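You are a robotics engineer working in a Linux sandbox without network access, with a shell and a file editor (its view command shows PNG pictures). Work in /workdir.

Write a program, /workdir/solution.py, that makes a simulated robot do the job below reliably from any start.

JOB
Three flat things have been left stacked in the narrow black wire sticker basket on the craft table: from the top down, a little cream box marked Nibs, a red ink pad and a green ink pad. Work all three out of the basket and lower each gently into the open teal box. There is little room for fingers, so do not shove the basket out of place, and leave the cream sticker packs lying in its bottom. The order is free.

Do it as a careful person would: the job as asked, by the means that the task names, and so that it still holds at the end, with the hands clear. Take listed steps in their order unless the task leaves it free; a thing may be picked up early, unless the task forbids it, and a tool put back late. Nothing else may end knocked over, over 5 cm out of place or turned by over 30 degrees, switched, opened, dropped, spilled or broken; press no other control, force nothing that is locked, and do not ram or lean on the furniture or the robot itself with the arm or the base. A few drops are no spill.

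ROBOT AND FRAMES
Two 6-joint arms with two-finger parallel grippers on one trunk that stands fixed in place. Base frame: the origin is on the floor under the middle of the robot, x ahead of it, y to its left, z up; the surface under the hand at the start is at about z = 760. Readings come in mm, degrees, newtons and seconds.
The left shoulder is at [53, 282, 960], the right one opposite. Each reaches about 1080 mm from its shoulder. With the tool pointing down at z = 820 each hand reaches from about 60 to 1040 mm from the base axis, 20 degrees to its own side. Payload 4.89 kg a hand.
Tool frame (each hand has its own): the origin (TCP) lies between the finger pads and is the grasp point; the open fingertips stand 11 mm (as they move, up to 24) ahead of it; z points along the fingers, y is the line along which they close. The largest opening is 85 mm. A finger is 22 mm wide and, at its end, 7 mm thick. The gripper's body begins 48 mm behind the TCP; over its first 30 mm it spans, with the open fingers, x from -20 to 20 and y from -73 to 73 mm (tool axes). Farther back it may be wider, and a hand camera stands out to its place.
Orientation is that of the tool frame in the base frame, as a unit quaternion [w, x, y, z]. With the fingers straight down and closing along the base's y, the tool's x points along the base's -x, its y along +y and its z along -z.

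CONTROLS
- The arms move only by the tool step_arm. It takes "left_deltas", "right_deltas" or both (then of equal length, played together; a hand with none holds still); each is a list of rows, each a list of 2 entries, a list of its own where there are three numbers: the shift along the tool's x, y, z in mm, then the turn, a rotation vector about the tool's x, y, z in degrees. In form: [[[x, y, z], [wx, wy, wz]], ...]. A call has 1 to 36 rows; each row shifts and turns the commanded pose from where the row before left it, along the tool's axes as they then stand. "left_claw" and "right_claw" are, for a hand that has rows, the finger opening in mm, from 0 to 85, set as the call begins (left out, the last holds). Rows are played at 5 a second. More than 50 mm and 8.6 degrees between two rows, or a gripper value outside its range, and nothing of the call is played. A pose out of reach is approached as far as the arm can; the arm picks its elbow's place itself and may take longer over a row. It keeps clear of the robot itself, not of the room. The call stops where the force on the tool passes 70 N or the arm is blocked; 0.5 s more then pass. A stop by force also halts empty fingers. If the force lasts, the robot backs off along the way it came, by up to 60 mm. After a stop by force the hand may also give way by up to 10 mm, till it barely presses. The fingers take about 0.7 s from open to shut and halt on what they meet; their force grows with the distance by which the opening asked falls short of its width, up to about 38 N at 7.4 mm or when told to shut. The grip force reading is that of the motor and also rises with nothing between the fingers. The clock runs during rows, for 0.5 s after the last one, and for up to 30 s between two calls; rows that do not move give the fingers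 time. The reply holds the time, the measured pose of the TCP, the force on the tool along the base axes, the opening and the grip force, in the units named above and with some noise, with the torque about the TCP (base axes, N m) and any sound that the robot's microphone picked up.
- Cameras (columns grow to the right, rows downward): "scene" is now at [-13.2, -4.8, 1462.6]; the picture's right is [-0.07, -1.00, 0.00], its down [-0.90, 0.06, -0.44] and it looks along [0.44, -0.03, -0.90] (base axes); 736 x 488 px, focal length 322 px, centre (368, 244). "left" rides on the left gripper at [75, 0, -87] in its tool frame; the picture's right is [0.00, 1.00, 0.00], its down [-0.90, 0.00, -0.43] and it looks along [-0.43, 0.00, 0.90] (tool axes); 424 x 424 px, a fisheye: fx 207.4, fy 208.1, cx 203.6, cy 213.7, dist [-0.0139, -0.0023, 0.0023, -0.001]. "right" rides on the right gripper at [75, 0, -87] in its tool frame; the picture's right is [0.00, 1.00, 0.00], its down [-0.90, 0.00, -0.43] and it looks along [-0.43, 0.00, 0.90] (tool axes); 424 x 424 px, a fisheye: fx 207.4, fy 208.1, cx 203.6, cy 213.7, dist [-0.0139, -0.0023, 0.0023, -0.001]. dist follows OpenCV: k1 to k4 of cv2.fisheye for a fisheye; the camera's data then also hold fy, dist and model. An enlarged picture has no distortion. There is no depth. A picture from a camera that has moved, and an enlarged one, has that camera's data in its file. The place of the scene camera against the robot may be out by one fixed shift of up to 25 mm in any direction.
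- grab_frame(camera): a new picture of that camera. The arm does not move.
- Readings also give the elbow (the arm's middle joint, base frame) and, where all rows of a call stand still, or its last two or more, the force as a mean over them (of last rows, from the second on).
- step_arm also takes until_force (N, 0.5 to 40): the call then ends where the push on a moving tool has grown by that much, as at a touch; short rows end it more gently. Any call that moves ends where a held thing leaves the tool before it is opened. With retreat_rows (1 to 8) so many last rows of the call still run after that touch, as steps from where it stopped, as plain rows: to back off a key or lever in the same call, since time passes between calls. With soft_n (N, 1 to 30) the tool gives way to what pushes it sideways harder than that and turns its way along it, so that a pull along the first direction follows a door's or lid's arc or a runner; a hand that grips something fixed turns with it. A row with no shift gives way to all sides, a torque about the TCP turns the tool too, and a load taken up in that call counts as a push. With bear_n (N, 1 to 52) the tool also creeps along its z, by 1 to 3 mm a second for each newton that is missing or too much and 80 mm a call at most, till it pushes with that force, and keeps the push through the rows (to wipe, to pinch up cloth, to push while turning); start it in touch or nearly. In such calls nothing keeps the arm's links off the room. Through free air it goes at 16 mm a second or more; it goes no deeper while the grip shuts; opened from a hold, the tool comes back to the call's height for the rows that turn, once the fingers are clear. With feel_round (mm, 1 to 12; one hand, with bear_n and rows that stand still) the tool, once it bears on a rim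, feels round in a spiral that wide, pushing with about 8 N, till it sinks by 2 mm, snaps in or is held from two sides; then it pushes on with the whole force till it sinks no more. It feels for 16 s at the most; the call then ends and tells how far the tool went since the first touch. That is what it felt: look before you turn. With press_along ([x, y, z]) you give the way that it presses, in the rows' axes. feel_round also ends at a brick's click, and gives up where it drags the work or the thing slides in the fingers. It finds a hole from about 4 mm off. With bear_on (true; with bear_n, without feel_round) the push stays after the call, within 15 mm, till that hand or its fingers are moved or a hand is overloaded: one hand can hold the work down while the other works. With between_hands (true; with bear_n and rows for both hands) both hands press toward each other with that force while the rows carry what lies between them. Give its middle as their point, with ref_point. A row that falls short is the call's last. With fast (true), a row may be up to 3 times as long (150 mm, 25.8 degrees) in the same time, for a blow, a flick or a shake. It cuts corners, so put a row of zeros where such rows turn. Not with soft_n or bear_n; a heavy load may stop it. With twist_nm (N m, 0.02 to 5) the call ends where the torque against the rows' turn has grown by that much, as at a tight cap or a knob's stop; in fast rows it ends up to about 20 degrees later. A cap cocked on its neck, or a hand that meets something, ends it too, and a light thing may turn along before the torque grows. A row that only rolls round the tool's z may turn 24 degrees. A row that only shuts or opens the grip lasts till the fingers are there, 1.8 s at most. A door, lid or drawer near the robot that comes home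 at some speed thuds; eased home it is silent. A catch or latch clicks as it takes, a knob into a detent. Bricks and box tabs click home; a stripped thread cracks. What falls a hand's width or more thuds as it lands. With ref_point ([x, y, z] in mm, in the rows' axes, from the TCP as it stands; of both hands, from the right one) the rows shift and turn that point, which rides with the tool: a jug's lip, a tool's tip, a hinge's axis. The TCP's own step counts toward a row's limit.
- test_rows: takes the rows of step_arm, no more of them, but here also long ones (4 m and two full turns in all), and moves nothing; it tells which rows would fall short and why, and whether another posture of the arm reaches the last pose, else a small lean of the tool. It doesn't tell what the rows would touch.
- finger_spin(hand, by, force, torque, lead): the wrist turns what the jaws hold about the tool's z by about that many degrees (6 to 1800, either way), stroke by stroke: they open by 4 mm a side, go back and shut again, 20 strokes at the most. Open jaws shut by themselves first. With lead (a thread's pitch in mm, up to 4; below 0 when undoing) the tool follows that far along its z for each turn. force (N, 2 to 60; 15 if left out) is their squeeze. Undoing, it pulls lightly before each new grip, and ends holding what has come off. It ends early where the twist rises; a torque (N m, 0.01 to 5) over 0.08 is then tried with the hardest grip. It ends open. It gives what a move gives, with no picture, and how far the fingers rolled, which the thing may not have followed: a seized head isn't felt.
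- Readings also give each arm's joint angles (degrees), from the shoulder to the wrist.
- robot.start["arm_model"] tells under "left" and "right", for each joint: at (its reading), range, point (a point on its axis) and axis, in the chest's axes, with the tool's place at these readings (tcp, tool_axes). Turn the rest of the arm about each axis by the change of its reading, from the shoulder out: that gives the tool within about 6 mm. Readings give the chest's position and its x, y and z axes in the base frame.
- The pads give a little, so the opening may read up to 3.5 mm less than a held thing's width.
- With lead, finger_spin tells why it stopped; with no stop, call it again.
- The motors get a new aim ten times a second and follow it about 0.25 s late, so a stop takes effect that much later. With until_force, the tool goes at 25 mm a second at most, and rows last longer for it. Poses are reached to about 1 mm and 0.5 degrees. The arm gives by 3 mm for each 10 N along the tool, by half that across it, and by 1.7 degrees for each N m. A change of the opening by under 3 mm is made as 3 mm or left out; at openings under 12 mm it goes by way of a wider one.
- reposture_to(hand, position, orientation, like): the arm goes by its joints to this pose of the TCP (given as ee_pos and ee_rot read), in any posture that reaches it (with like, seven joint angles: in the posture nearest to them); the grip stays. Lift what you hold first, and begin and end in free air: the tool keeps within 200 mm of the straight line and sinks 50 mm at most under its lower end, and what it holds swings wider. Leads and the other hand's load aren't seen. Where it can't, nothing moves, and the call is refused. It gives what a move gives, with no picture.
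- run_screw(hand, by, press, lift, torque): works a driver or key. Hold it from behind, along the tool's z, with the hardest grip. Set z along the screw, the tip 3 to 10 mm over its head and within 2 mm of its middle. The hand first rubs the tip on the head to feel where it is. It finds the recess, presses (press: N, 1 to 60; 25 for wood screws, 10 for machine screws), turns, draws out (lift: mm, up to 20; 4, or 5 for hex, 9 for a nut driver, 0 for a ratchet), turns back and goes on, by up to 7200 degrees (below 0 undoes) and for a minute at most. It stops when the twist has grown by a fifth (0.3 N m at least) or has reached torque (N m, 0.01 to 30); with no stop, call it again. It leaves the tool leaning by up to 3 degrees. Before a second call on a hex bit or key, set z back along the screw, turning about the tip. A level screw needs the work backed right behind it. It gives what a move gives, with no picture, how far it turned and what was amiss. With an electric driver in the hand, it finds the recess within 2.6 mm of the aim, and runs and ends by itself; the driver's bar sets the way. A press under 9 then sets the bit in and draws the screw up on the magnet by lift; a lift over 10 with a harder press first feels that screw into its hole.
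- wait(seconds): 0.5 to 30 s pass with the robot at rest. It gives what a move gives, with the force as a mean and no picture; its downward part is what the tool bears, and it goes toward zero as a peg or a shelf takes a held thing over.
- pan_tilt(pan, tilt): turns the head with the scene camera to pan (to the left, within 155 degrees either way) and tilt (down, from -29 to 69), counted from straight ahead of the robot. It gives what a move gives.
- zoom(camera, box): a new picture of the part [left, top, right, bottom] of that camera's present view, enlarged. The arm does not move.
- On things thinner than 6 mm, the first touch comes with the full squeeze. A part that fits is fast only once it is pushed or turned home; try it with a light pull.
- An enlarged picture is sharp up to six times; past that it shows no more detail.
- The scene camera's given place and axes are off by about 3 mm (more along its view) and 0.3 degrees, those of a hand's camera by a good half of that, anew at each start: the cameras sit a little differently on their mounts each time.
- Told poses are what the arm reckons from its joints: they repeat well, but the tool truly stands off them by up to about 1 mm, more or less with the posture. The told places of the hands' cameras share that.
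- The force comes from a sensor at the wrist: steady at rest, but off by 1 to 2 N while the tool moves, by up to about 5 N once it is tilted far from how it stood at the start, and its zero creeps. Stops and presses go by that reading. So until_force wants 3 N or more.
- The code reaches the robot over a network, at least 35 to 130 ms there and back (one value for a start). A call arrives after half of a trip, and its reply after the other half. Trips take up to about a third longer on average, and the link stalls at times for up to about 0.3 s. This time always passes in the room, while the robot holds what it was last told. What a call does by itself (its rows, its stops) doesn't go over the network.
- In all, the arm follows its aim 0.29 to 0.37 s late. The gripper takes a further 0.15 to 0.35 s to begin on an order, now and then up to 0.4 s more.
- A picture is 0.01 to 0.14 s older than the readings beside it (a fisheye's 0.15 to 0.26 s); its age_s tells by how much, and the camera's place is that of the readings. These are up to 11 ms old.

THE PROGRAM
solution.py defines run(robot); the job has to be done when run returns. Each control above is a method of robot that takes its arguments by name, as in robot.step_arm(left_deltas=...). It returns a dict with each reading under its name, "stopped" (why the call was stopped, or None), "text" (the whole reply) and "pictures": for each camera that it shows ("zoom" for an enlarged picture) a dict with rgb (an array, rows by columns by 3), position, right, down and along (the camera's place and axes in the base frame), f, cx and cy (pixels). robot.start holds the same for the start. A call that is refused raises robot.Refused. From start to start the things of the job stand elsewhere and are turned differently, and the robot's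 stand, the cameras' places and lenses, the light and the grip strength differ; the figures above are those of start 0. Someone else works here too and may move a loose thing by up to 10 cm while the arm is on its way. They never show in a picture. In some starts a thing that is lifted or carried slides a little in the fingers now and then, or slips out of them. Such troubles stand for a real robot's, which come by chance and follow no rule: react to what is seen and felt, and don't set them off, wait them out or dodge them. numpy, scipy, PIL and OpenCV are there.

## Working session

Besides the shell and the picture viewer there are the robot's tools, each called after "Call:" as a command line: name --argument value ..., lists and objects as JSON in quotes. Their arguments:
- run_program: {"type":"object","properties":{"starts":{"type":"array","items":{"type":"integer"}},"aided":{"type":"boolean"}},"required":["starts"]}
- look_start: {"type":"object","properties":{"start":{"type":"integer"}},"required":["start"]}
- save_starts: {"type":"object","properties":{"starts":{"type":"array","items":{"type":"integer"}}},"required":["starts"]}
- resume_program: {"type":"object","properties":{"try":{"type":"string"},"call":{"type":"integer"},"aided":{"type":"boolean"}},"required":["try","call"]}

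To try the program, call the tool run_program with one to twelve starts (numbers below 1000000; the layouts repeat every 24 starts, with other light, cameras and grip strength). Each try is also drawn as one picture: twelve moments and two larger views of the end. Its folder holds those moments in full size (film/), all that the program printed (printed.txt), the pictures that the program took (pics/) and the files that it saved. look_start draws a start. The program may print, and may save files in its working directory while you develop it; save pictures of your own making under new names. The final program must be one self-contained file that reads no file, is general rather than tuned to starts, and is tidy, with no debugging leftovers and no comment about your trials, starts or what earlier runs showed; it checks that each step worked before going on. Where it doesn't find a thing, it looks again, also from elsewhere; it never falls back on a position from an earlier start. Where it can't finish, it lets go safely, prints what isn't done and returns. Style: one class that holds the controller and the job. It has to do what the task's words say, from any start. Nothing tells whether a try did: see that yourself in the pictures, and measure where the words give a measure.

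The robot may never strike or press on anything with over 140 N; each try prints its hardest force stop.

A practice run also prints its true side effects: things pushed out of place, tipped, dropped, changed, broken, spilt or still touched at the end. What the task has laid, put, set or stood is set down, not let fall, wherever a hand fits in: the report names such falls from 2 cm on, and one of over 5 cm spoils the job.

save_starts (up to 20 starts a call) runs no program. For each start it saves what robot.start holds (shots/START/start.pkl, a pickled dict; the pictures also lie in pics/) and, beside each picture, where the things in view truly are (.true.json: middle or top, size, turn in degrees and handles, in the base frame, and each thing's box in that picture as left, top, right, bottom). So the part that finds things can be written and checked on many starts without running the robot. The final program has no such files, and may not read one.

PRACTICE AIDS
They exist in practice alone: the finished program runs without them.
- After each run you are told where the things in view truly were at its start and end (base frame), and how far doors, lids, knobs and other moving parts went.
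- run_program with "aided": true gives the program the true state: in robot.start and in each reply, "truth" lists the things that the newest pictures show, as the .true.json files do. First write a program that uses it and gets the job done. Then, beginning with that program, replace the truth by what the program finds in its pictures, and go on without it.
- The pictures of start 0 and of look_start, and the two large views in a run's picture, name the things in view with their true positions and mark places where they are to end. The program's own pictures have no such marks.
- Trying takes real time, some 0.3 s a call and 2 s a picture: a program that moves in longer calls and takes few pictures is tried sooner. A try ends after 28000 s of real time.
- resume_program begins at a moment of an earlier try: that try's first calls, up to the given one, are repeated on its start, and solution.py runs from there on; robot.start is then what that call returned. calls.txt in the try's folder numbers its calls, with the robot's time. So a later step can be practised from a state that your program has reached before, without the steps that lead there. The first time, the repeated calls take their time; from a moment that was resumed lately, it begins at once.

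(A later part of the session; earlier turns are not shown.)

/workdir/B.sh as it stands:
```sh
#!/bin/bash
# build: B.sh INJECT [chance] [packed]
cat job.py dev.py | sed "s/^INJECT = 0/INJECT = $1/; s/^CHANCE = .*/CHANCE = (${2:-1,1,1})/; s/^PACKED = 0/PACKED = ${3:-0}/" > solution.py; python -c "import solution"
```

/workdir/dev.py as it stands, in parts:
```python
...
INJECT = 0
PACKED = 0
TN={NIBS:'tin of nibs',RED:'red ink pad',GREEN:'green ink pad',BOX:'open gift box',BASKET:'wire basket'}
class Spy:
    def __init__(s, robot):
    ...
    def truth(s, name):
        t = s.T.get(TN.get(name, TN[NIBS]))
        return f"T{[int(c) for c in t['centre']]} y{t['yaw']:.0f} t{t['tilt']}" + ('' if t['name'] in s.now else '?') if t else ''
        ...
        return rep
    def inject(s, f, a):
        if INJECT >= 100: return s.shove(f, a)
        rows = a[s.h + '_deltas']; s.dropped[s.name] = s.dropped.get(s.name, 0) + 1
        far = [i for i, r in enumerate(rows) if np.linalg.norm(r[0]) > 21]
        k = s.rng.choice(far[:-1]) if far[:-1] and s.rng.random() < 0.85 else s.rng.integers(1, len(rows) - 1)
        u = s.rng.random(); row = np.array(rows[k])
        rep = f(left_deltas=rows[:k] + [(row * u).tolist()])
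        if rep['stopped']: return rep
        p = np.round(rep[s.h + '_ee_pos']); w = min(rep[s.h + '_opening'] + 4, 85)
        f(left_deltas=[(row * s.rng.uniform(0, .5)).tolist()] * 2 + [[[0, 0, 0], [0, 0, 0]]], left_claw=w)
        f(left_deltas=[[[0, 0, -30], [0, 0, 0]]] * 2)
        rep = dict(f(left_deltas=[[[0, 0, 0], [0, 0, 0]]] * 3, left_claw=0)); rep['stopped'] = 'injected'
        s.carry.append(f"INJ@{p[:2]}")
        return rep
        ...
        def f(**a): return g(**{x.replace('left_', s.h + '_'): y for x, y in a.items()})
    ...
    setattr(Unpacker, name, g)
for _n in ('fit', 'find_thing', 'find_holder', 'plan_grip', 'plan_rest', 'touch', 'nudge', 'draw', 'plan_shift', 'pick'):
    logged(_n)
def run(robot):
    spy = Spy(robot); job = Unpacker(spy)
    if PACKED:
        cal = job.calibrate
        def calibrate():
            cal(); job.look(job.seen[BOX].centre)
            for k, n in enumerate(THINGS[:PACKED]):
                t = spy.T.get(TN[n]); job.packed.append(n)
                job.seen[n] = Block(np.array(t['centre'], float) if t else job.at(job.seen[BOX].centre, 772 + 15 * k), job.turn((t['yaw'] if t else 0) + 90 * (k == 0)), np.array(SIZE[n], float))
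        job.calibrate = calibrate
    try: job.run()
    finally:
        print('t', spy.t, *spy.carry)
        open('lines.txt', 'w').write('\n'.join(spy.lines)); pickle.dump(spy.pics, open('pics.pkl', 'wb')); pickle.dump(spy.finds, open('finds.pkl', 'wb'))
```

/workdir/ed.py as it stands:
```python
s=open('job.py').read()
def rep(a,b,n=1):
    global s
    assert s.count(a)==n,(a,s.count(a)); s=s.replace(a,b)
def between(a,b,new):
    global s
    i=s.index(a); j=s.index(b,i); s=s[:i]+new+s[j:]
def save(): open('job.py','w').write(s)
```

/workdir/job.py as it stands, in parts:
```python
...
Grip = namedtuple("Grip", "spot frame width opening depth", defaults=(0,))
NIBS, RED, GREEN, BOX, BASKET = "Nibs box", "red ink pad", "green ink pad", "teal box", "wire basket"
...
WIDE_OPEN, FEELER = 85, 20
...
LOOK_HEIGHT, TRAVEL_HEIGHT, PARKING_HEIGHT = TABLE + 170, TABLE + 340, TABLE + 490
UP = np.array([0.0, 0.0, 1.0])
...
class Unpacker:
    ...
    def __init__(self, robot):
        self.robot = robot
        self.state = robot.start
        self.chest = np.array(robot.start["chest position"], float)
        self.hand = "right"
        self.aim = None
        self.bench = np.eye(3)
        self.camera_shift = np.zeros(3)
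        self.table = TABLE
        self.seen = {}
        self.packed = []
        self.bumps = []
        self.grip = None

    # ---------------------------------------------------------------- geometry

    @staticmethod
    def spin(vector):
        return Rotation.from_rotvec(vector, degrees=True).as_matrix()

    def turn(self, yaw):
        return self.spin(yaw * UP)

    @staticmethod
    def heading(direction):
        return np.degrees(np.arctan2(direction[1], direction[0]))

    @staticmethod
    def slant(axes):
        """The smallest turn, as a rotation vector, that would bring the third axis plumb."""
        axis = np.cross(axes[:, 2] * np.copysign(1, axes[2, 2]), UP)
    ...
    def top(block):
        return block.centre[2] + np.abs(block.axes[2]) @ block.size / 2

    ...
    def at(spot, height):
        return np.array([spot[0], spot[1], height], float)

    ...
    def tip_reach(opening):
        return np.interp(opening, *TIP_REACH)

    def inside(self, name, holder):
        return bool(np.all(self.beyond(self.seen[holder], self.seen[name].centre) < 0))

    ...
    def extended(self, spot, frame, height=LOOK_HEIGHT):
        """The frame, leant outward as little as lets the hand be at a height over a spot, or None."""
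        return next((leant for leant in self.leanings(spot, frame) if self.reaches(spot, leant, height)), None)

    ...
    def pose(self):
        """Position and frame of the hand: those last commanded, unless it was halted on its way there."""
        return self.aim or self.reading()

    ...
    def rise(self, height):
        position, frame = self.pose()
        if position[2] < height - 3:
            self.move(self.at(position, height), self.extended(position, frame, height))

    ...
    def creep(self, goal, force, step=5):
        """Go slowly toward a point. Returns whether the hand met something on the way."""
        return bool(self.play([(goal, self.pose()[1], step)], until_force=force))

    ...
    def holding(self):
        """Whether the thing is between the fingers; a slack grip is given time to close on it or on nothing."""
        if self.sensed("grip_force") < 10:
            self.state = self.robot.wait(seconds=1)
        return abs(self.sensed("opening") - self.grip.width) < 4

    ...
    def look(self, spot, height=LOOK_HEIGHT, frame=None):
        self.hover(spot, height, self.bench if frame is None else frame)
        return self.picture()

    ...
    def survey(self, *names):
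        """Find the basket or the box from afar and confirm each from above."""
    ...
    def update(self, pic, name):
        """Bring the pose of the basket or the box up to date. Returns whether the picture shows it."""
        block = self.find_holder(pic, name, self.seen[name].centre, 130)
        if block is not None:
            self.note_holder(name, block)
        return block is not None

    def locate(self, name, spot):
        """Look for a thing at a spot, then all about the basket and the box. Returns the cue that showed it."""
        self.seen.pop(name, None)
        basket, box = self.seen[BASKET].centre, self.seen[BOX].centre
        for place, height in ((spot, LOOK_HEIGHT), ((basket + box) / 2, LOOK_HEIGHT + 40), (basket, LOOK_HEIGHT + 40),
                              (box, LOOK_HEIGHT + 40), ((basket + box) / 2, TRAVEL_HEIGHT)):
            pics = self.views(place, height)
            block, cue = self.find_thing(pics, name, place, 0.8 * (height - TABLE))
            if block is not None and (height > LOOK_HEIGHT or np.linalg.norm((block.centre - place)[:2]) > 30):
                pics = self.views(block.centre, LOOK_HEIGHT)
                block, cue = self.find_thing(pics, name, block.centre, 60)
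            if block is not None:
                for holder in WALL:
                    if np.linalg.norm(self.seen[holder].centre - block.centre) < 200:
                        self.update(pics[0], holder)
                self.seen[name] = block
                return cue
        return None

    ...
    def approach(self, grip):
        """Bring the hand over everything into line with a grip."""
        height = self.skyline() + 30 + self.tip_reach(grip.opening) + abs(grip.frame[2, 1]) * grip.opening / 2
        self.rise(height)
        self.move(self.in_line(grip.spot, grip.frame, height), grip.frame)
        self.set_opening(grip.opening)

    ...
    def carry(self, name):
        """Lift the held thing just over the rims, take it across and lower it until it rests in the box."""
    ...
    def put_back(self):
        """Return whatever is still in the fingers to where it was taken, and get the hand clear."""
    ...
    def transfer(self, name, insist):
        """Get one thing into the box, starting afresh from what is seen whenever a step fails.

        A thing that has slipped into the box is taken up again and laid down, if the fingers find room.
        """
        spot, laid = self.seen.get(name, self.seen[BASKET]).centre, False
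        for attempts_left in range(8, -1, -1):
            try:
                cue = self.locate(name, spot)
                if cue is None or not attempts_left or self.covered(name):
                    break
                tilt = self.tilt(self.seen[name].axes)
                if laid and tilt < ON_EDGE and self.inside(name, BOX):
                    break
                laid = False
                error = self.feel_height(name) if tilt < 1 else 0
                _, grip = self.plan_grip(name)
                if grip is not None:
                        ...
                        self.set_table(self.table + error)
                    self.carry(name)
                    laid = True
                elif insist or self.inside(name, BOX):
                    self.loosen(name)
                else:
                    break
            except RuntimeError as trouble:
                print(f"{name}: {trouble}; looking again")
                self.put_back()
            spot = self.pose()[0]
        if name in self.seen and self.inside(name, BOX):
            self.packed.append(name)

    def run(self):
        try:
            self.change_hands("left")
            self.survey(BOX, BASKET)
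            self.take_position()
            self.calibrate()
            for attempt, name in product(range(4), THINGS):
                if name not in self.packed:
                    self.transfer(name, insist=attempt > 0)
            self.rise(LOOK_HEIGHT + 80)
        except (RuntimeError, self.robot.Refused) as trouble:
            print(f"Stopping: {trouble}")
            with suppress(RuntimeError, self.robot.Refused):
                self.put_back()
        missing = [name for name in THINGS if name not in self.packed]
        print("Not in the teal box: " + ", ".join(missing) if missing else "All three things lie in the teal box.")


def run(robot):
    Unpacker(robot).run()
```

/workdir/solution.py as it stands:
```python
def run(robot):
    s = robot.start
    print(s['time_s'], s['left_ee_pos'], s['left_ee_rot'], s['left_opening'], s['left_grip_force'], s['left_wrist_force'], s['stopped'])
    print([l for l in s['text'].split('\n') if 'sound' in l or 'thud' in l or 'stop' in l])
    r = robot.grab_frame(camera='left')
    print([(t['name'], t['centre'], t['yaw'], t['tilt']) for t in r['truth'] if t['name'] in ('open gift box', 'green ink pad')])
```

View /workdir/v233.png

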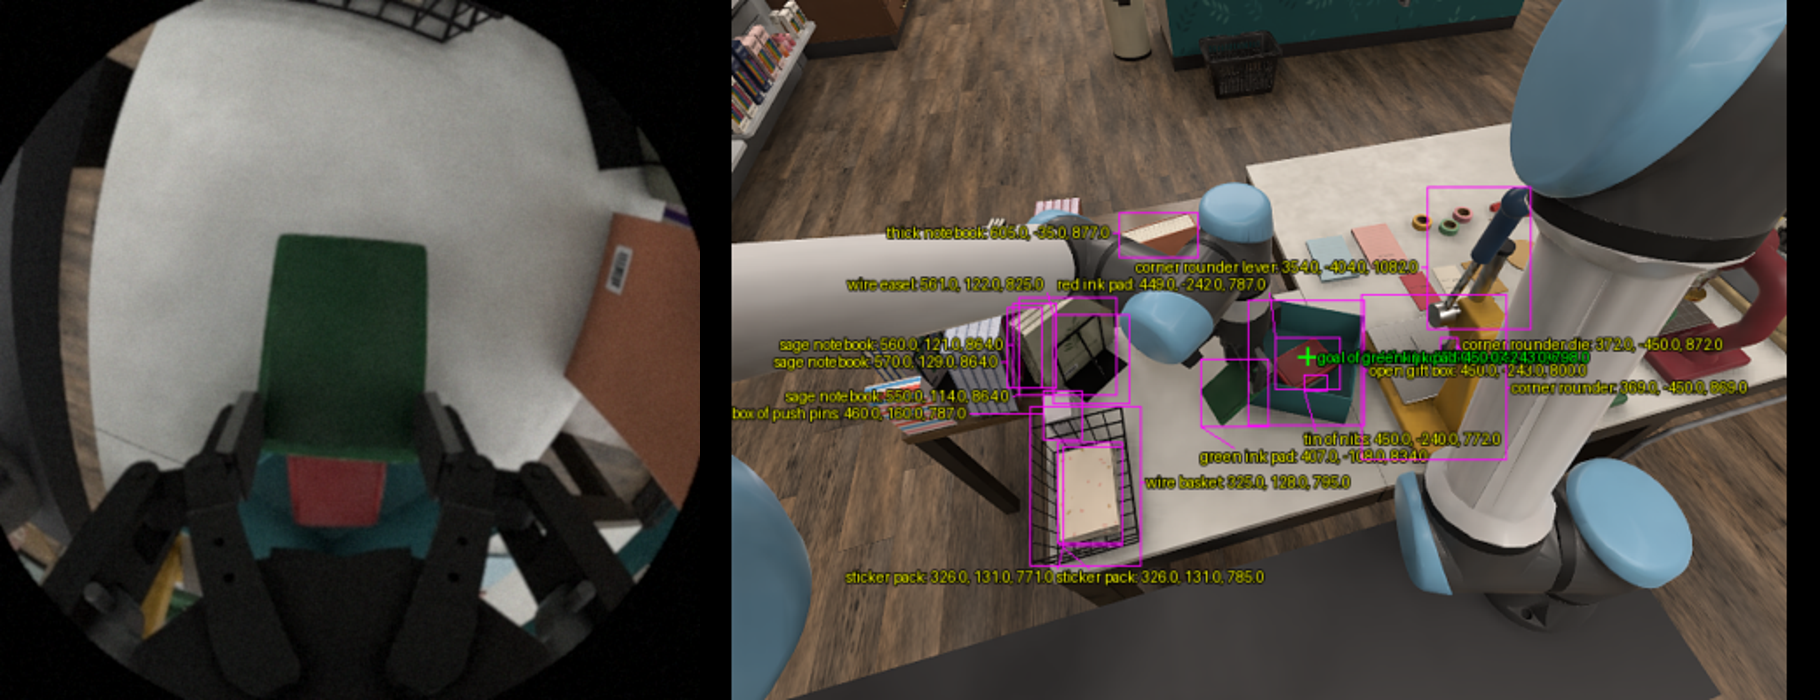

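```bash
cd /workdir && python - <<'E'
exec(open('ed.py').read())
rep('''        self.bumps = []
        self.grip = None
''','''        self.bumps = []
        self.knocked = np.zeros(3)
        self.grip = None
''')
rep('''    def locate(self, name, spot):
''','''    def box_shift(self):
        """Look at the box from above. Returns how far it has moved since it was last seen."""
        before = self.seen[BOX].centre
        if not self.update(self.look(before), BOX):
            self.survey(BOX)
        return self.seen[BOX].centre - before

    def locate(self, name, spot):
''')
rep('''        self.grip = None
        self.rise(LOOK_HEIGHT)

    # ----------------------------------------------------------------- the job
''','''        self.grip = None
        self.rise(LOOK_HEIGHT)

    def slide_box(self, way, length):
        """Draw the box along one of its axes, with the fingertips against the inside of its wall."""
        box = self.seen[BOX]
        start, goal = (self.at(box.centre + way * (box.size[0] / 2 + along), self.top(box)) for along in (-35, length))
        frame = self.extended(max(start, goal, key=np.linalg.norm), self.bench)
        if frame is None:
            raise RuntimeError("the box is out of reach")
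        tips = self.tip_reach(FEELER) * frame[:, 2] - 15 * UP
        self.approach(Grip(start + tips, frame, 0, FEELER))
        if not self.creep(start + tips, force=3):
            self.creep(goal + tips - way * (np.abs(way @ frame) @ (11, FEELER / 2 + 7, 0) + 3), force=8)
            self.creep(self.pose()[0] - 10 * way, force=8)

    # ----------------------------------------------------------------- the job
''')
rep('''                print(f"{name}: {trouble}; looking again")
                self.put_back()
            spot = self.pose()[0]
        if name in self.seen and self.inside(name, BOX):
            self.packed.append(name)
''','''                print(f"{name}: {trouble}; looking again")
                fallen = self.grip and not self.holding()
                self.put_back()
            spot = self.pose()[0]
            if fallen:
                self.knocked += self.box_shift()
        if name in self.seen and self.inside(name, BOX):
            self.packed.append(name)

    def restore_box(self):
        """Slide the box back by as much as falling things have knocked it out of place."""
        for _ in range(4):
            if np.linalg.norm(self.knocked) < 20:
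                return
            ways = self.seen[BOX].axes.T[:2]
            way = min((*ways, *-ways), key=lambda way: way @ self.knocked)
            self.slide_box(way, -way @ self.knocked)
            self.knocked += self.box_shift()
        print(f"The teal box stands {np.linalg.norm(self.knocked):.0f} mm from its place.")
''')
rep('''        for attempts_left in range(8, -1, -1):
            try:
''','''        for attempts_left in range(8, -1, -1):
            fallen = False
            try:
''')
rep('''                    self.transfer(name, insist=attempt > 0)
''','''                    self.transfer(name, insist=attempt > 0)
            self.restore_box()
''')
save()
E
awk 'length>120{print FILENAME": "FNR": "length}' job.py
cp dev.py dev_v6.py
python - <<'E'
s=open('/workdir/dev.py').read()
s=s.replace('''    try: job.run()
''','''    if KNOCK:
        rb = job.restore_box
        def restore_box():
            a = spy.rng.uniform(0, 2 * np.pi); k = spy.rng.uniform(45, 80) * np.array([np.cos(a), np.sin(a), 0])
            u = job.seen[BOX].centre - job.seen[BASKET].centre
            if np.linalg.norm((u - k)[:2]) < 225 or (job.seen[BOX].centre - k) @ job.bench[:, 0] - job.seen[BASKET].centre @ job.bench[:, 0] < 0: k = -k
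            job.knocked += k; print('wanted', (job.seen[BOX].centre - k).round())
            rb(); print('left', job.knocked.round())
        job.restore_box = restore_box
    try: job.run()
''').replace("PACKED = 0\n","PACKED = 0\nKNOCK = 0\n",1)
open('/workdir/dev.py','w').write(s)
E
./B.sh 0 0,0,0 0; sed -i 's/^KNOCK = 0/KNOCK = 1/' solution.py
```

```text
(no output)
```

Call:
run_program --starts '[233,229,236,222]' --aided true

```text
start 233: the program ran to its end; ended at 185 s after 130 calls; force stops 0; side effects: gift box open was pushed out of place; picture: runs/057_start233/film.png
truly, at the start (base frame, mm): tin of nibs middle [320.0, 130.0, 830.0], turned 90.0 degrees; open gift box middle [432.0, -190.0, 800.0], turned -118.0 degrees; red ink pad middle [320.0, 130.0, 814.0], turned -180.0 degrees; green ink pad middle [320.0, 130.0, 799.0], turned -180.0 degrees; sage notebook middle [570.0, 129.0, 864.0], turned 128.0 degrees; sage notebook middle [560.0, 121.0, 864.0], turned 128.0 degrees; sage notebook middle [550.0, 114.0, 864.0], turned 128.0 degrees; corner rounder lever middle [354.0, -404.0, 1082.0], turned to -0.0 degrees (shut 0.0, open 82.0); corner rounder ram middle [372.0, -450.0, 987.0], slid to -0.0 (shut 0.0, open 70.0); wire easel middle [561.0, 122.0, 825.0], turned 128.0 degrees; thick notebook middle [605.0, -35.0, 877.0], turned 100.0 degrees; box of push pins middle [460.0, 160.0, 787.0], turned 95.0 degrees; corner rounder die middle [372.0, -450.0, 872.0], slid to -0.0 (shut 0.0, open 34.0); memo pad middle [700.0, -390.0, 764.0], turned 86.0 degrees; wire basket middle [325.0, 125.0, 795.0], turned 90.0 degrees; sticker pack middle [325.0, 125.0, 785.0], turned 90.0 degrees
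truly, at the end (base frame, mm): tin of nibs middle [496.0, -193.0, 772.0], turned 37.0 degrees; open gift box middle [495.0, -194.0, 800.0], turned -100.0 degrees; red ink pad middle [496.0, -194.0, 787.0], turned 127.0 degrees; green ink pad middle [495.0, -192.0, 802.0], turned 127.0 degrees; corner rounder lever middle [354.0, -404.0, 1082.0], turned to -0.0 degrees (shut 0.0, open 82.0); corner rounder ram middle [372.0, -450.0, 987.0], slid to -0.0 (shut 0.0, open 70.0); thick notebook middle [605.0, -35.0, 877.0], turned 100.0 degrees; corner rounder die middle [372.0, -450.0, 872.0], slid to -0.0 (shut 0.0, open 34.0); corner rounder middle [369.0, -450.0, 869.0], turned 90.0 degrees; memo pad middle [700.0, -390.0, 764.0], turned 86.0 degrees; sage notebook middle [550.0, 114.0, 864.0], turned 128.0 degrees; wooden gift tag middle [570.0, -530.0, 762.0], turned 90.0 degrees; sage notebook middle [560.0, 121.0, 864.0], turned 128.0 degrees; eyelet setter lever middle [344.0, -634.0, 1068.0], turned to -0.0 degrees (shut 0.0, open 82.0); sage notebook middle [570.0, 129.0, 864.0], turned 128.0 degrees; memo pad middle [710.0, -500.0, 764.0], turned 89.0 degrees
truly, parts that move: corner rounder lever turns from 0 (shut) to 82 (open) degrees: -0 at the start, -0 to -0 on the way, -0 at the end; corner rounder ram slides from 0 (shut) to 70 (open) mm: -0 at the start, -0 to -0 on the way, -0 at the end; corner rounder die slides from 0 (shut) to 34 (open) mm: -0 at the start, -0 to -0 on the way, -0 at the end; eyelet setter lever turns from 0 (shut) to 82 (open) degrees: -0 at the start, -0 to -0 on the way, -0 at the end
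red ink pad: it slipped from the fingers; looking again
wanted [ 505. -200.  804.]
left [-9.  7.  0.]
All three things lie in the teal box.
t 185.1 | t slide4@876 slide3@812 | r LEFT@[320. 133. 876.] | r | g slide2@879

start 229: the program ran to its end; ended at 161 s after 109 calls; force stops 0; side effects: none; picture: runs/057_start229/film.png
truly, at the start (base frame, mm): tin of nibs middle [720.0, -30.0, 830.0], turned -180.0 degrees; open gift box middle [956.0, 14.0, 800.0], turned -91.0 degrees; red ink pad middle [720.0, -30.0, 814.0], turned -90.0 degrees; green ink pad middle [720.0, -30.0, 799.0], turned -90.0 degrees; sage notebook middle [721.0, 220.0, 864.0], turned -142.0 degrees; sage notebook middle [729.0, 210.0, 864.0], turned -142.0 degrees; sage notebook middle [736.0, 200.0, 864.0], turned -142.0 degrees; box of push pins middle [690.0, 110.0, 787.0], turned -175.0 degrees; wire easel middle [728.0, 211.0, 825.0], turned -142.0 degrees; wire basket middle [725.0, -25.0, 795.0], turned -180.0 degrees
truly, at the end (base frame, mm): tin of nibs middle [956.0, 18.0, 772.0], turned -170.0 degrees; open gift box middle [957.0, 14.0, 800.0], turned -91.0 degrees; red ink pad middle [955.0, 13.0, 787.0], turned -5.0 degrees; green ink pad middle [956.0, 14.0, 802.0], turned -5.0 degrees; wire basket middle [725.0, -25.0, 795.0], turned -180.0 degrees; sticker pack middle [725.0, -26.0, 785.0], turned -180.0 degrees; sticker pack middle [725.0, -26.0, 771.0], turned 178.0 degrees; sage notebook middle [736.0, 200.0, 864.0], turned -142.0 degrees; box of push pins middle [690.0, 110.0, 787.0], turned -175.0 degrees; thick notebook middle [885.0, 255.0, 877.0], turned -170.0 degrees; sage notebook middle [729.0, 210.0, 864.0], turned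 -142.0 degrees; sage notebook middle [721.0, 220.0, 864.0], turned -142.0 degrees; wire easel middle [728.0, 211.0, 825.0], turned -142.0 degrees; corner rounder lever middle [1254.0, 4.0, 1082.0], turned to -0.0 degrees (shut 0.0, open 82.0); corner rounder ram middle [1300.0, 22.0, 987.0], slid to -0.0 (shut 0.0, open 70.0); corner rounder die middle [1300.0, 22.0, 872.0], slid to -0.0 (shut 0.0, open 34.0)
truly, parts that move: corner rounder lever turns from 0 (shut) to 82 (open) degrees: -0 at the start, -0 to -0 on the way, -0 at the end; corner rounder ram slides from 0 (shut) to 70 (open) mm: -0 at the start, -0 to -0 on the way, -0 at the end; corner rounder die slides from 0 (shut) to 34 (open) mm: -0 at the start, -0 to -0 on the way, -0 at the end
wanted [995. -14. 804.]
Stopping: the box is out of reach
All three things lie in the teal box.
t 160.5 | t | r | g

start 236: the program ran to its end; ended at 172 s after 111 calls; force stops 0; side effects: none; picture: runs/057_start236/film.png
truly, at the start (base frame, mm): tin of nibs middle [417.0, 106.0, 830.0], turned 135.0 degrees; open gift box middle [709.0, -93.0, 800.0], turned -158.0 degrees; red ink pad middle [417.0, 106.0, 814.0], turned -135.0 degrees; green ink pad middle [417.0, 106.0, 799.0], turned -135.0 degrees; corner rounder lever middle [819.0, -247.0, 1082.0], turned to -0.0 degrees (shut 0.0, open 82.0); sage notebook middle [595.0, 282.0, 864.0], turned 173.0 degrees; sage notebook middle [593.0, 270.0, 864.0], turned 173.0 degrees; sage notebook middle [592.0, 257.0, 864.0], turned 173.0 degrees; corner rounder ram middle [864.0, -267.0, 987.0], slid to -0.0 (shut 0.0, open 70.0); thick notebook middle [735.0, 191.0, 877.0], turned 145.0 degrees; wire easel middle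 [593.0, 270.0, 825.0], turned 173.0 degrees; box of push pins middle [495.0, 226.0, 787.0], turned 140.0 degrees; corner rounder die middle [865.0, -267.0, 872.0], slid to -0.0 (shut 0.0, open 34.0); corner rounder middle [862.0, -269.0, 869.0], turned 135.0 degrees; eyelet setter lever middle [975.0, -417.0, 1068.0], turned to -0.0 degrees (shut 0.0, open 82.0); wire basket middle [424.0, 106.0, 795.0], turned 135.0 degrees
truly, at the end (base frame, mm): tin of nibs middle [750.0, -125.0, 772.0], turned 72.0 degrees; open gift box middle [749.0, -120.0, 800.0], turned -141.0 degrees; red ink pad middle [750.0, -122.0, 787.0], turned 162.0 degrees; green ink pad middle [749.0, -123.0, 802.0], turned 162.0 degrees; corner rounder lever middle [819.0, -247.0, 1082.0], turned to -0.0 degrees (shut 0.0, open 82.0); corner rounder ram middle [864.0, -267.0, 987.0], slid to 0.0 (shut 0.0, open 70.0); corner rounder die middle [865.0, -267.0, 872.0], slid to -0.0 (shut 0.0, open 34.0); corner rounder middle [862.0, -269.0, 869.0], turned 135.0 degrees; thick notebook middle [735.0, 191.0, 877.0], turned 145.0 degrees; eyelet setter lever middle [975.0, -417.0, 1068.0], turned to -0.0 degrees (shut 0.0, open 82.0); memo pad middle [1054.0, 7.0, 764.0], turned 131.0 degrees; sage notebook middle [592.0, 257.0, 864.0], turned 173.0 degrees; wooden gift tag middle [1061.0, -184.0, 762.0], turned 135.0 degrees; sage notebook middle [593.0, 270.0, 864.0], turned 173.0 degrees; sage notebook middle [595.0, 282.0, 864.0], turned 173.0 degrees; wire basket middle [424.0, 107.0, 795.0], turned 135.0 degrees
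truly, parts that move: corner rounder lever turns from 0 (shut) to 82 (open) degrees: -0 at the start, -0 to -0 on the way, -0 at the end; corner rounder ram slides from 0 (shut) to 70 (open) mm: -0 at the start, -0 to -0 on the way, 0 at the end; corner rounder die slides from 0 (shut) to 34 (open) mm: -0 at the start, -0 to -0 on the way, -0 at the end; eyelet setter lever turns from 0 (shut) to 82 (open) degrees: -0 at the start, -0 to -0 on the way, -0 at the end; eyelet setter ram slides from 0 (shut) to 70 (open) mm: -0 at the start, -0 to -0 on the way, -0 at the end; eyelet setter die slides from 0 (shut) to 34 (open) mm: -0 at the start, -0 to -0 on the way, -0 at the end
wanted [ 760. -114.  801.]
left [-13.  -7.   0.]
All three things lie in the teal box.
t 172.0 | t slide5@811 | r | g slide4@871 slide2@818

start 222: the program ran to its end; ended at 145 s after 102 calls; force stops 0; side effects: gift box open was pushed out of place; picture: runs/057_start222/film.png
truly, at the start (base frame, mm): tin of nibs middle [320.0, 130.0, 830.0], turned 90.0 degrees; open gift box middle [452.0, -147.0, 800.0], turned 16.0 degrees; red ink pad middle [320.0, 130.0, 814.0], turned -180.0 degrees; green ink pad middle [320.0, 130.0, 799.0], turned -180.0 degrees; thick notebook middle [605.0, -35.0, 877.0], turned 100.0 degrees; corner rounder lever middle [354.0, -404.0, 1082.0], turned to -0.0 degrees (shut 0.0, open 82.0); sage notebook middle [570.0, 129.0, 864.0], turned 128.0 degrees; sage notebook middle [560.0, 121.0, 864.0], turned 128.0 degrees; sage notebook middle [550.0, 114.0, 864.0], turned 128.0 degrees; corner rounder ram middle [372.0, -450.0, 987.0], slid to -0.0 (shut 0.0, open 70.0); box of push pins middle [460.0, 160.0, 787.0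], turned 95.0 degrees; wire easel middle [561.0, 122.0, 825.0], turned 128.0 degrees; corner rounder die middle [372.0, -450.0, 872.0], slid to -0.0 (shut 0.0, open 34.0)
truly, at the end (base frame, mm): tin of nibs middle [405.0, -172.0, 772.0], turned 18.0 degrees; open gift box middle [405.0, -170.0, 800.0], turned 9.0 degrees; red ink pad middle [408.0, -171.0, 787.0], turned 109.0 degrees; green ink pad middle [406.0, -171.0, 802.0], turned 109.0 degrees; thick notebook middle [605.0, -35.0, 877.0], turned 100.0 degrees; corner rounder lever middle [354.0, -404.0, 1082.0], turned to -0.0 degrees (shut 0.0, open 82.0); corner rounder ram middle [372.0, -450.0, 987.0], slid to -0.0 (shut 0.0, open 70.0); sage notebook middle [550.0, 114.0, 864.0], turned 128.0 degrees; sage notebook middle [560.0, 121.0, 864.0], turned 128.0 degrees; sage notebook middle [570.0, 129.0, 864.0], turned 128.0 degrees; corner rounder die middle [372.0, -450.0, 872.0], slid to -0.0 (shut 0.0, open 34.0); wire easel middle [561.0, 122.0, 825.0], turned 128.0 degrees; corner rounder middle [369.0, -450.0, 869.0], turned 90.0 degrees; wire basket middle [325.0, 126.0, 795.0], turned 90.0 degrees; sticker pack middle [325.0, 126.0, 785.0], turned 90.0 degrees; box of push pins middle [460.0, 160.0, 787.0], turned 95.0 degrees
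truly, parts that move: corner rounder lever turns from 0 (shut) to 82 (open) degrees: -0 at the start, -0 to -0 on the way, -0 at the end; corner rounder ram slides from 0 (shut) to 70 (open) mm: -0 at the start, -0 to -0 on the way, -0 at the end; corner rounder die slides from 0 (shut) to 34 (open) mm: -0 at the start, -0 to -0 on the way, -0 at the end; eyelet setter lever turns from 0 (shut) to 82 (open) degrees: -0 at the start, -0 to -0 on the way, -0 at the end
wanted [ 398. -153.  803.]
left [  6. -18.   0.]
All three things lie in the teal box.
t 145.0 | t | r slide4@874 | g
```

```bash
cd /workdir && python - <<'E'
exec(open('ed.py').read())
between('    def slide_box(self, way, length):','    # ----------------------------------------------------------------- the job','''    def slide_box(self, way, length):
        """Draw the box along one of its axes, with the spread fingers against the inside of its wall."""
        box, room = self.seen[BOX], 10
        spot = self.at(box.centre + way * (box.size[0] / 2 - 14 - room), self.top(box) - 15)
        frame = self.extended(spot, self.turn(self.heading(way * np.copysign(1, way @ self.bench[:, 0]))))
        if frame is None:
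            raise RuntimeError("the box is out of reach")
        spot += self.tip_reach(WIDE_OPEN) * frame[:, 2]
        self.approach(Grip(spot, frame, 0, WIDE_OPEN))
        if not self.creep(spot, force=3):
            self.creep(spot + (room + length) * way, force=8)
            self.creep(self.pose()[0] - room * way, force=8)

''')
save()
E
sed -i 's/if np.linalg.norm((u - k)\[:2\]) < 225 or .*: k = -k/if k @ u < 0: k = -k/' dev.py; ./B.sh 0 0,0,0 0; sed -i 's/^KNOCK = 0/KNOCK = 1/' solution.py
```

```text
(no output)
```

Call:
run_program --starts '[233,229,236,232]' --aided true

```text
start 233: the program ran to its end; ended at 200 s after 138 calls; force stops 0; side effects: gift box open was pushed out of place; picture: runs/058_start233/film.png
truly, at the start (base frame, mm): tin of nibs middle [320.0, 130.0, 830.0], turned 90.0 degrees; open gift box middle [432.0, -190.0, 800.0], turned -118.0 degrees; red ink pad middle [320.0, 130.0, 814.0], turned -180.0 degrees; green ink pad middle [320.0, 130.0, 799.0], turned -180.0 degrees; sage notebook middle [570.0, 129.0, 864.0], turned 128.0 degrees; sage notebook middle [560.0, 121.0, 864.0], turned 128.0 degrees; sage notebook middle [550.0, 114.0, 864.0], turned 128.0 degrees; corner rounder lever middle [354.0, -404.0, 1082.0], turned to -0.0 degrees (shut 0.0, open 82.0); corner rounder ram middle [372.0, -450.0, 987.0], slid to -0.0 (shut 0.0, open 70.0); wire easel middle [561.0, 122.0, 825.0], turned 128.0 degrees; thick notebook middle [605.0, -35.0, 877.0], turned 100.0 degrees; box of push pins middle [460.0, 160.0, 787.0], turned 95.0 degrees; corner rounder die middle [372.0, -450.0, 872.0], slid to -0.0 (shut 0.0, open 34.0); memo pad middle [700.0, -390.0, 764.0], turned 86.0 degrees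; wire basket middle [325.0, 125.0, 795.0], turned 90.0 degrees; sticker pack middle [325.0, 125.0, 785.0], turned 90.0 degrees
truly, at the end (base frame, mm): tin of nibs middle [367.0, -158.0, 772.0], turned 18.0 degrees; open gift box middle [369.0, -161.0, 800.0], turned -119.0 degrees; red ink pad middle [371.0, -160.0, 787.0], turned -72.0 degrees; green ink pad middle [370.0, -158.0, 802.0], turned 109.0 degrees; corner rounder lever middle [354.0, -404.0, 1082.0], turned to -0.0 degrees (shut 0.0, open 82.0); corner rounder ram middle [372.0, -450.0, 987.0], slid to -0.0 (shut 0.0, open 70.0); thick notebook middle [605.0, -35.0, 877.0], turned 100.0 degrees; corner rounder die middle [372.0, -450.0, 872.0], slid to -0.0 (shut 0.0, open 34.0); corner rounder middle [369.0, -450.0, 869.0], turned 90.0 degrees; sage notebook middle [550.0, 114.0, 864.0], turned 128.0 degrees; sage notebook middle [560.0, 121.0, 864.0], turned 128.0 degrees; sage notebook middle [570.0, 129.0, 864.0], turned 128.0 degrees; eyelet setter lever middle [344.0, -634.0, 1068.0], turned to -0.0 degrees (shut 0.0, open 82.0); wire basket middle [325.0, 127.0, 795.0], turned 90.0 degrees; sticker pack middle [326.0, 129.0, 785.0], turned 90.0 degrees; wire easel middle [561.0, 122.0, 825.0], turned 128.0 degrees
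truly, parts that move: corner rounder lever turns from 0 (shut) to 82 (open) degrees: -0 at the start, -0 to -0 on the way, -0 at the end; corner rounder ram slides from 0 (shut) to 70 (open) mm: -0 at the start, -0 to -0 on the way, -0 at the end; corner rounder die slides from 0 (shut) to 34 (open) mm: -0 at the start, -0 to -0 on the way, -0 at the end; eyelet setter lever turns from 0 (shut) to 82 (open) degrees: -0 at the start, -0 to -0 on the way, -0 at the end
red ink pad: it slipped from the fingers; looking again
red ink pad: the fingers felt nothing where it was seen; looking again
wanted [ 362. -184.  804.]
left [10. 17.  0.]
All three things lie in the teal box.
t 199.6 | t slide7@877 | r LEFT@[372. -18. 876.] | r | g

start 229: the program ran to its end; ended at 190 s after 126 calls; force stops 0; side effects: gift box open was pushed out of place; picture: runs/058_start229/film.png
truly, at the start (base frame, mm): tin of nibs middle [720.0, -30.0, 830.0], turned -180.0 degrees; open gift box middle [956.0, 14.0, 800.0], turned -91.0 degrees; red ink pad middle [720.0, -30.0, 814.0], turned -90.0 degrees; green ink pad middle [720.0, -30.0, 799.0], turned -90.0 degrees; sage notebook middle [721.0, 220.0, 864.0], turned -142.0 degrees; sage notebook middle [729.0, 210.0, 864.0], turned -142.0 degrees; sage notebook middle [736.0, 200.0, 864.0], turned -142.0 degrees; box of push pins middle [690.0, 110.0, 787.0], turned -175.0 degrees; wire easel middle [728.0, 211.0, 825.0], turned -142.0 degrees; wire basket middle [725.0, -25.0, 795.0], turned -180.0 degrees
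truly, at the end (base frame, mm): tin of nibs middle [907.0, 37.0, 772.0], turned 180.0 degrees; open gift box middle [908.0, 38.0, 800.0], turned -101.0 degrees; red ink pad middle [906.0, 37.0, 787.0], turned -14.0 degrees; green ink pad middle [907.0, 38.0, 802.0], turned -14.0 degrees; wire basket middle [725.0, -25.0, 795.0], turned 180.0 degrees; sticker pack middle [726.0, -23.0, 785.0], turned -180.0 degrees; thick notebook middle [885.0, 255.0, 877.0], turned -170.0 degrees; sage notebook middle [736.0, 200.0, 864.0], turned -142.0 degrees; sticker pack middle [726.0, -23.0, 771.0], turned 178.0 degrees; sage notebook middle [729.0, 210.0, 864.0], turned -142.0 degrees; sage notebook middle [721.0, 220.0, 864.0], turned -142.0 degrees; box of push pins middle [690.0, 110.0, 787.0], turned -175.0 degrees; wire easel middle [728.0, 211.0, 825.0], turned -142.0 degrees; corner rounder lever middle [1254.0, 4.0, 1082.0], turned to -0.0 degrees (shut 0.0, open 82.0); corner rounder ram middle [1300.0, 22.0, 987.0], slid to -0.0 (shut 0.0, open 70.0); corner rounder die middle [1300.0, 22.0, 872.0], slid to -0.0 (shut 0.0, open 34.0)
truly, parts that move: corner rounder lever turns from 0 (shut) to 82 (open) degrees: -0 at the start, -0 to -0 on the way, -0 at the end; corner rounder ram slides from 0 (shut) to 70 (open) mm: -0 at the start, -0 to -0 on the way, -0 at the end; corner rounder die slides from 0 (shut) to 34 (open) mm: -0 at the start, -0 to -0 on the way, -0 at the end
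wanted [922.  41. 804.]
left [-14.  -5.   0.]
All three things lie in the teal box.
t 190.1 | t | r | g

start 236: the program ran to its end; ended at 175 s after 110 calls; force stops 0; side effects: gift box open was pushed out of place; picture: runs/058_start236/film.png
truly, at the start (base frame, mm): tin of nibs middle [417.0, 106.0, 830.0], turned 135.0 degrees; open gift box middle [709.0, -93.0, 800.0], turned -158.0 degrees; red ink pad middle [417.0, 106.0, 814.0], turned -135.0 degrees; green ink pad middle [417.0, 106.0, 799.0], turned -135.0 degrees; corner rounder lever middle [819.0, -247.0, 1082.0], turned to -0.0 degrees (shut 0.0, open 82.0); sage notebook middle [595.0, 282.0, 864.0], turned 173.0 degrees; sage notebook middle [593.0, 270.0, 864.0], turned 173.0 degrees; sage notebook middle [592.0, 257.0, 864.0], turned 173.0 degrees; corner rounder ram middle [864.0, -267.0, 987.0], slid to -0.0 (shut 0.0, open 70.0); thick notebook middle [735.0, 191.0, 877.0], turned 145.0 degrees; wire easel middle [593.0, 270.0, 825.0], turned 173.0 degrees; box of push pins middle [495.0, 226.0, 787.0], turned 140.0 degrees; corner rounder die middle [865.0, -267.0, 872.0], slid to -0.0 (shut 0.0, open 34.0); corner rounder middle [862.0, -269.0, 869.0], turned 135.0 degrees; eyelet setter lever middle [975.0, -417.0, 1068.0], turned to -0.0 degrees (shut 0.0, open 82.0); wire basket middle [424.0, 106.0, 795.0], turned 135.0 degrees
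truly, at the end (base frame, mm): tin of nibs middle [656.0, -83.0, 772.0], turned 58.0 degrees; open gift box middle [657.0, -77.0, 800.0], turned -155.0 degrees; red ink pad middle [657.0, -80.0, 787.0], turned 147.0 degrees; green ink pad middle [657.0, -80.0, 802.0], turned 148.0 degrees; corner rounder lever middle [819.0, -247.0, 1082.0], turned to -0.0 degrees (shut 0.0, open 82.0); corner rounder ram middle [864.0, -267.0, 987.0], slid to -0.0 (shut 0.0, open 70.0); corner rounder die middle [865.0, -267.0, 872.0], slid to -0.0 (shut 0.0, open 34.0); corner rounder middle [862.0, -269.0, 869.0], turned 135.0 degrees; thick notebook middle [735.0, 191.0, 877.0], turned 145.0 degrees; eyelet setter lever middle [975.0, -417.0, 1068.0], turned to -0.0 degrees (shut 0.0, open 82.0); wire basket middle [424.0, 107.0, 795.0], turned 135.0 degrees; sticker pack middle [422.0, 108.0, 785.0], turned 135.0 degrees; sage notebook middle [592.0, 257.0, 864.0], turned 173.0 degrees; sticker pack middle [422.0, 108.0, 771.0], turned 132.0 degrees; sage notebook middle [593.0, 270.0, 864.0], turned 173.0 degrees; sage notebook middle [595.0, 282.0, 864.0], turned 173.0 degrees
truly, parts that move: corner rounder lever turns from 0 (shut) to 82 (open) degrees: -0 at the start, -0 to -0 on the way, -0 at the end; corner rounder ram slides from 0 (shut) to 70 (open) mm: -0 at the start, -0 to -0 on the way, -0 at the end; corner rounder die slides from 0 (shut) to 34 (open) mm: -0 at the start, -0 to -0 on the way, -0 at the end; eyelet setter lever turns from 0 (shut) to 82 (open) degrees: -0 at the start, -0 to -0 on the way, -0 at the end; eyelet setter die slides from 0 (shut) to 34 (open) mm: -0 at the start, -0 to -0 on the way, -0 at the end; eyelet setter ram slides from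 0 (shut) to 70 (open) mm: -0 at the start, -0 to -0 on the way, -0 at the end
wanted [654. -78. 802.]
left [-1. -2.  0.]
All three things lie in the teal box.
t 174.7 | t | r slide3@819 | g

start 232: the program ran to its end; ended at 151 s after 102 calls; force stops 0; side effects: none; picture: runs/058_start232/film.png
truly, at the start (base frame, mm): tin of nibs middle [370.0, 130.0, 830.0], turned 90.0 degrees; open gift box middle [496.0, -219.0, 800.0], turned -19.0 degrees; red ink pad middle [370.0, 130.0, 814.0], turned -180.0 degrees; green ink pad middle [370.0, 130.0, 799.0], turned -180.0 degrees; corner rounder lever middle [404.0, -404.0, 1082.0], turned to -0.0 degrees (shut 0.0, open 82.0); sage notebook middle [620.0, 129.0, 864.0], turned 128.0 degrees; sage notebook middle [610.0, 121.0, 864.0], turned 128.0 degrees; sage notebook middle [600.0, 114.0, 864.0], turned 128.0 degrees; corner rounder ram middle [422.0, -450.0, 987.0], slid to -0.0 (shut 0.0, open 70.0); box of push pins middle [510.0, 160.0, 787.0], turned 95.0 degrees; wire easel middle [611.0, 122.0, 825.0], turned 128.0 degrees; thick notebook middle [655.0, -35.0, 877.0], turned 100.0 degrees; corner rounder die middle [422.0, -450.0, 872.0], slid to -0.0 (shut 0.0, open 34.0); wire basket middle [375.0, 125.0, 795.0], turned 90.0 degrees; sticker pack middle [375.0, 125.0, 785.0], turned 90.0 degrees; sticker pack middle [375.0, 125.0, 771.0], turned 88.0 degrees
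truly, at the end (base frame, mm): tin of nibs middle [451.0, -207.0, 772.0], turned 19.0 degrees; open gift box middle [452.0, -204.0, 800.0], turned -19.0 degrees; red ink pad middle [454.0, -205.0, 787.0], turned 109.0 degrees; green ink pad middle [452.0, -204.0, 802.0], turned 109.0 degrees; corner rounder lever middle [404.0, -404.0, 1082.0], turned to -0.0 degrees (shut 0.0, open 82.0); corner rounder ram middle [422.0, -450.0, 987.0], slid to -0.0 (shut 0.0, open 70.0); thick notebook middle [655.0, -35.0, 877.0], turned 100.0 degrees; corner rounder die middle [422.0, -450.0, 872.0], slid to -0.0 (shut 0.0, open 34.0); corner rounder middle [419.0, -450.0, 869.0], turned 90.0 degrees; eyelet setter lever middle [394.0, -634.0, 1068.0], turned to -0.0 degrees (shut 0.0, open 82.0); sage notebook middle [600.0, 114.0, 864.0], turned 128.0 degrees; sage notebook middle [610.0, 121.0, 864.0], turned 128.0 degrees; memo pad middle [750.0, -390.0, 764.0], turned 86.0 degrees; sage notebook middle [620.0, 129.0, 864.0], turned 128.0 degrees; wooden gift tag middle [620.0, -530.0, 762.0], turned 90.0 degrees; eyelet setter ram middle [412.0, -680.0, 987.0], slid to -0.0 (shut 0.0, open 70.0)
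truly, parts that move: corner rounder lever turns from 0 (shut) to 82 (open) degrees: -0 at the start, -0 to -0 on the way, -0 at the end; corner rounder ram slides from 0 (shut) to 70 (open) mm: -0 at the start, -0 to -0 on the way, -0 at the end; corner rounder die slides from 0 (shut) to 34 (open) mm: -0 at the start, -0 to -0 on the way, -0 at the end; eyelet setter lever turns from 0 (shut) to 82 (open) degrees: -0 at the start, -0 to -0 on the way, -0 at the end; eyelet setter ram slides from 0 (shut) to 70 (open) mm: -0 at the start, -0 to -0 on the way, -0 at the end
wanted [ 452. -203.  805.]
left [ 1. -2.  0.]
All three things lie in the teal box.
t 150.9 | t | r | g
```

```bash
cd /workdir && python - <<'E'
s=open('/workdir/dev.py').read()
if 'def ram' not in s:
    s=s.replace('''    def inject(s, f, a):
''','''    def ram(s, f, a):
        rows = a[s.h + '_deltas']; s.dropped[s.name] = s.dropped.get(s.name, 0) + 1; Z = [[0, 0, 0], [0, 0, 0]]
        far = [i for i, r in enumerate(rows) if np.linalg.norm(r[0]) > 21]
        rep = f(left_deltas=rows[:far[3]])
        if rep['stopped']: return rep
        f(left_deltas=[[[0, 0, 26], [0, 0, 0]]] + [(np.array(rows[far[3]]) / 2).tolist()] * 5)
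        f(left_deltas=[(-np.array(rows[far[3]]) / 2).tolist()])
        f(left_deltas=[Z] * 3, left_claw=80)
        f(left_deltas=[[[0, 0, -30], [0, 0, 0]]] * 2)
        rep = dict(f(left_deltas=[Z] * 3, left_claw=0)); rep['stopped'] = 'injected'
        s.carry.append(f"RAM box{s.truth(BOX)}")
        return rep
    def inject(s, f, a):
        if INJECT == 50: return s.ram(f, a)
''')
    s=s.replace("'plan_shift', 'pick'):","'plan_shift', 'pick', 'slide_box'):")
    open('/workdir/dev.py','w').write(s)
E
./B.sh 50 0,0,1 0; grep -n "^KNOCK\|^INJECT\|^CHANCE" solution.py
```

```text
992:INJECT = 50
994:KNOCK = 0
1071:CHANCE = (0,0,1)
```

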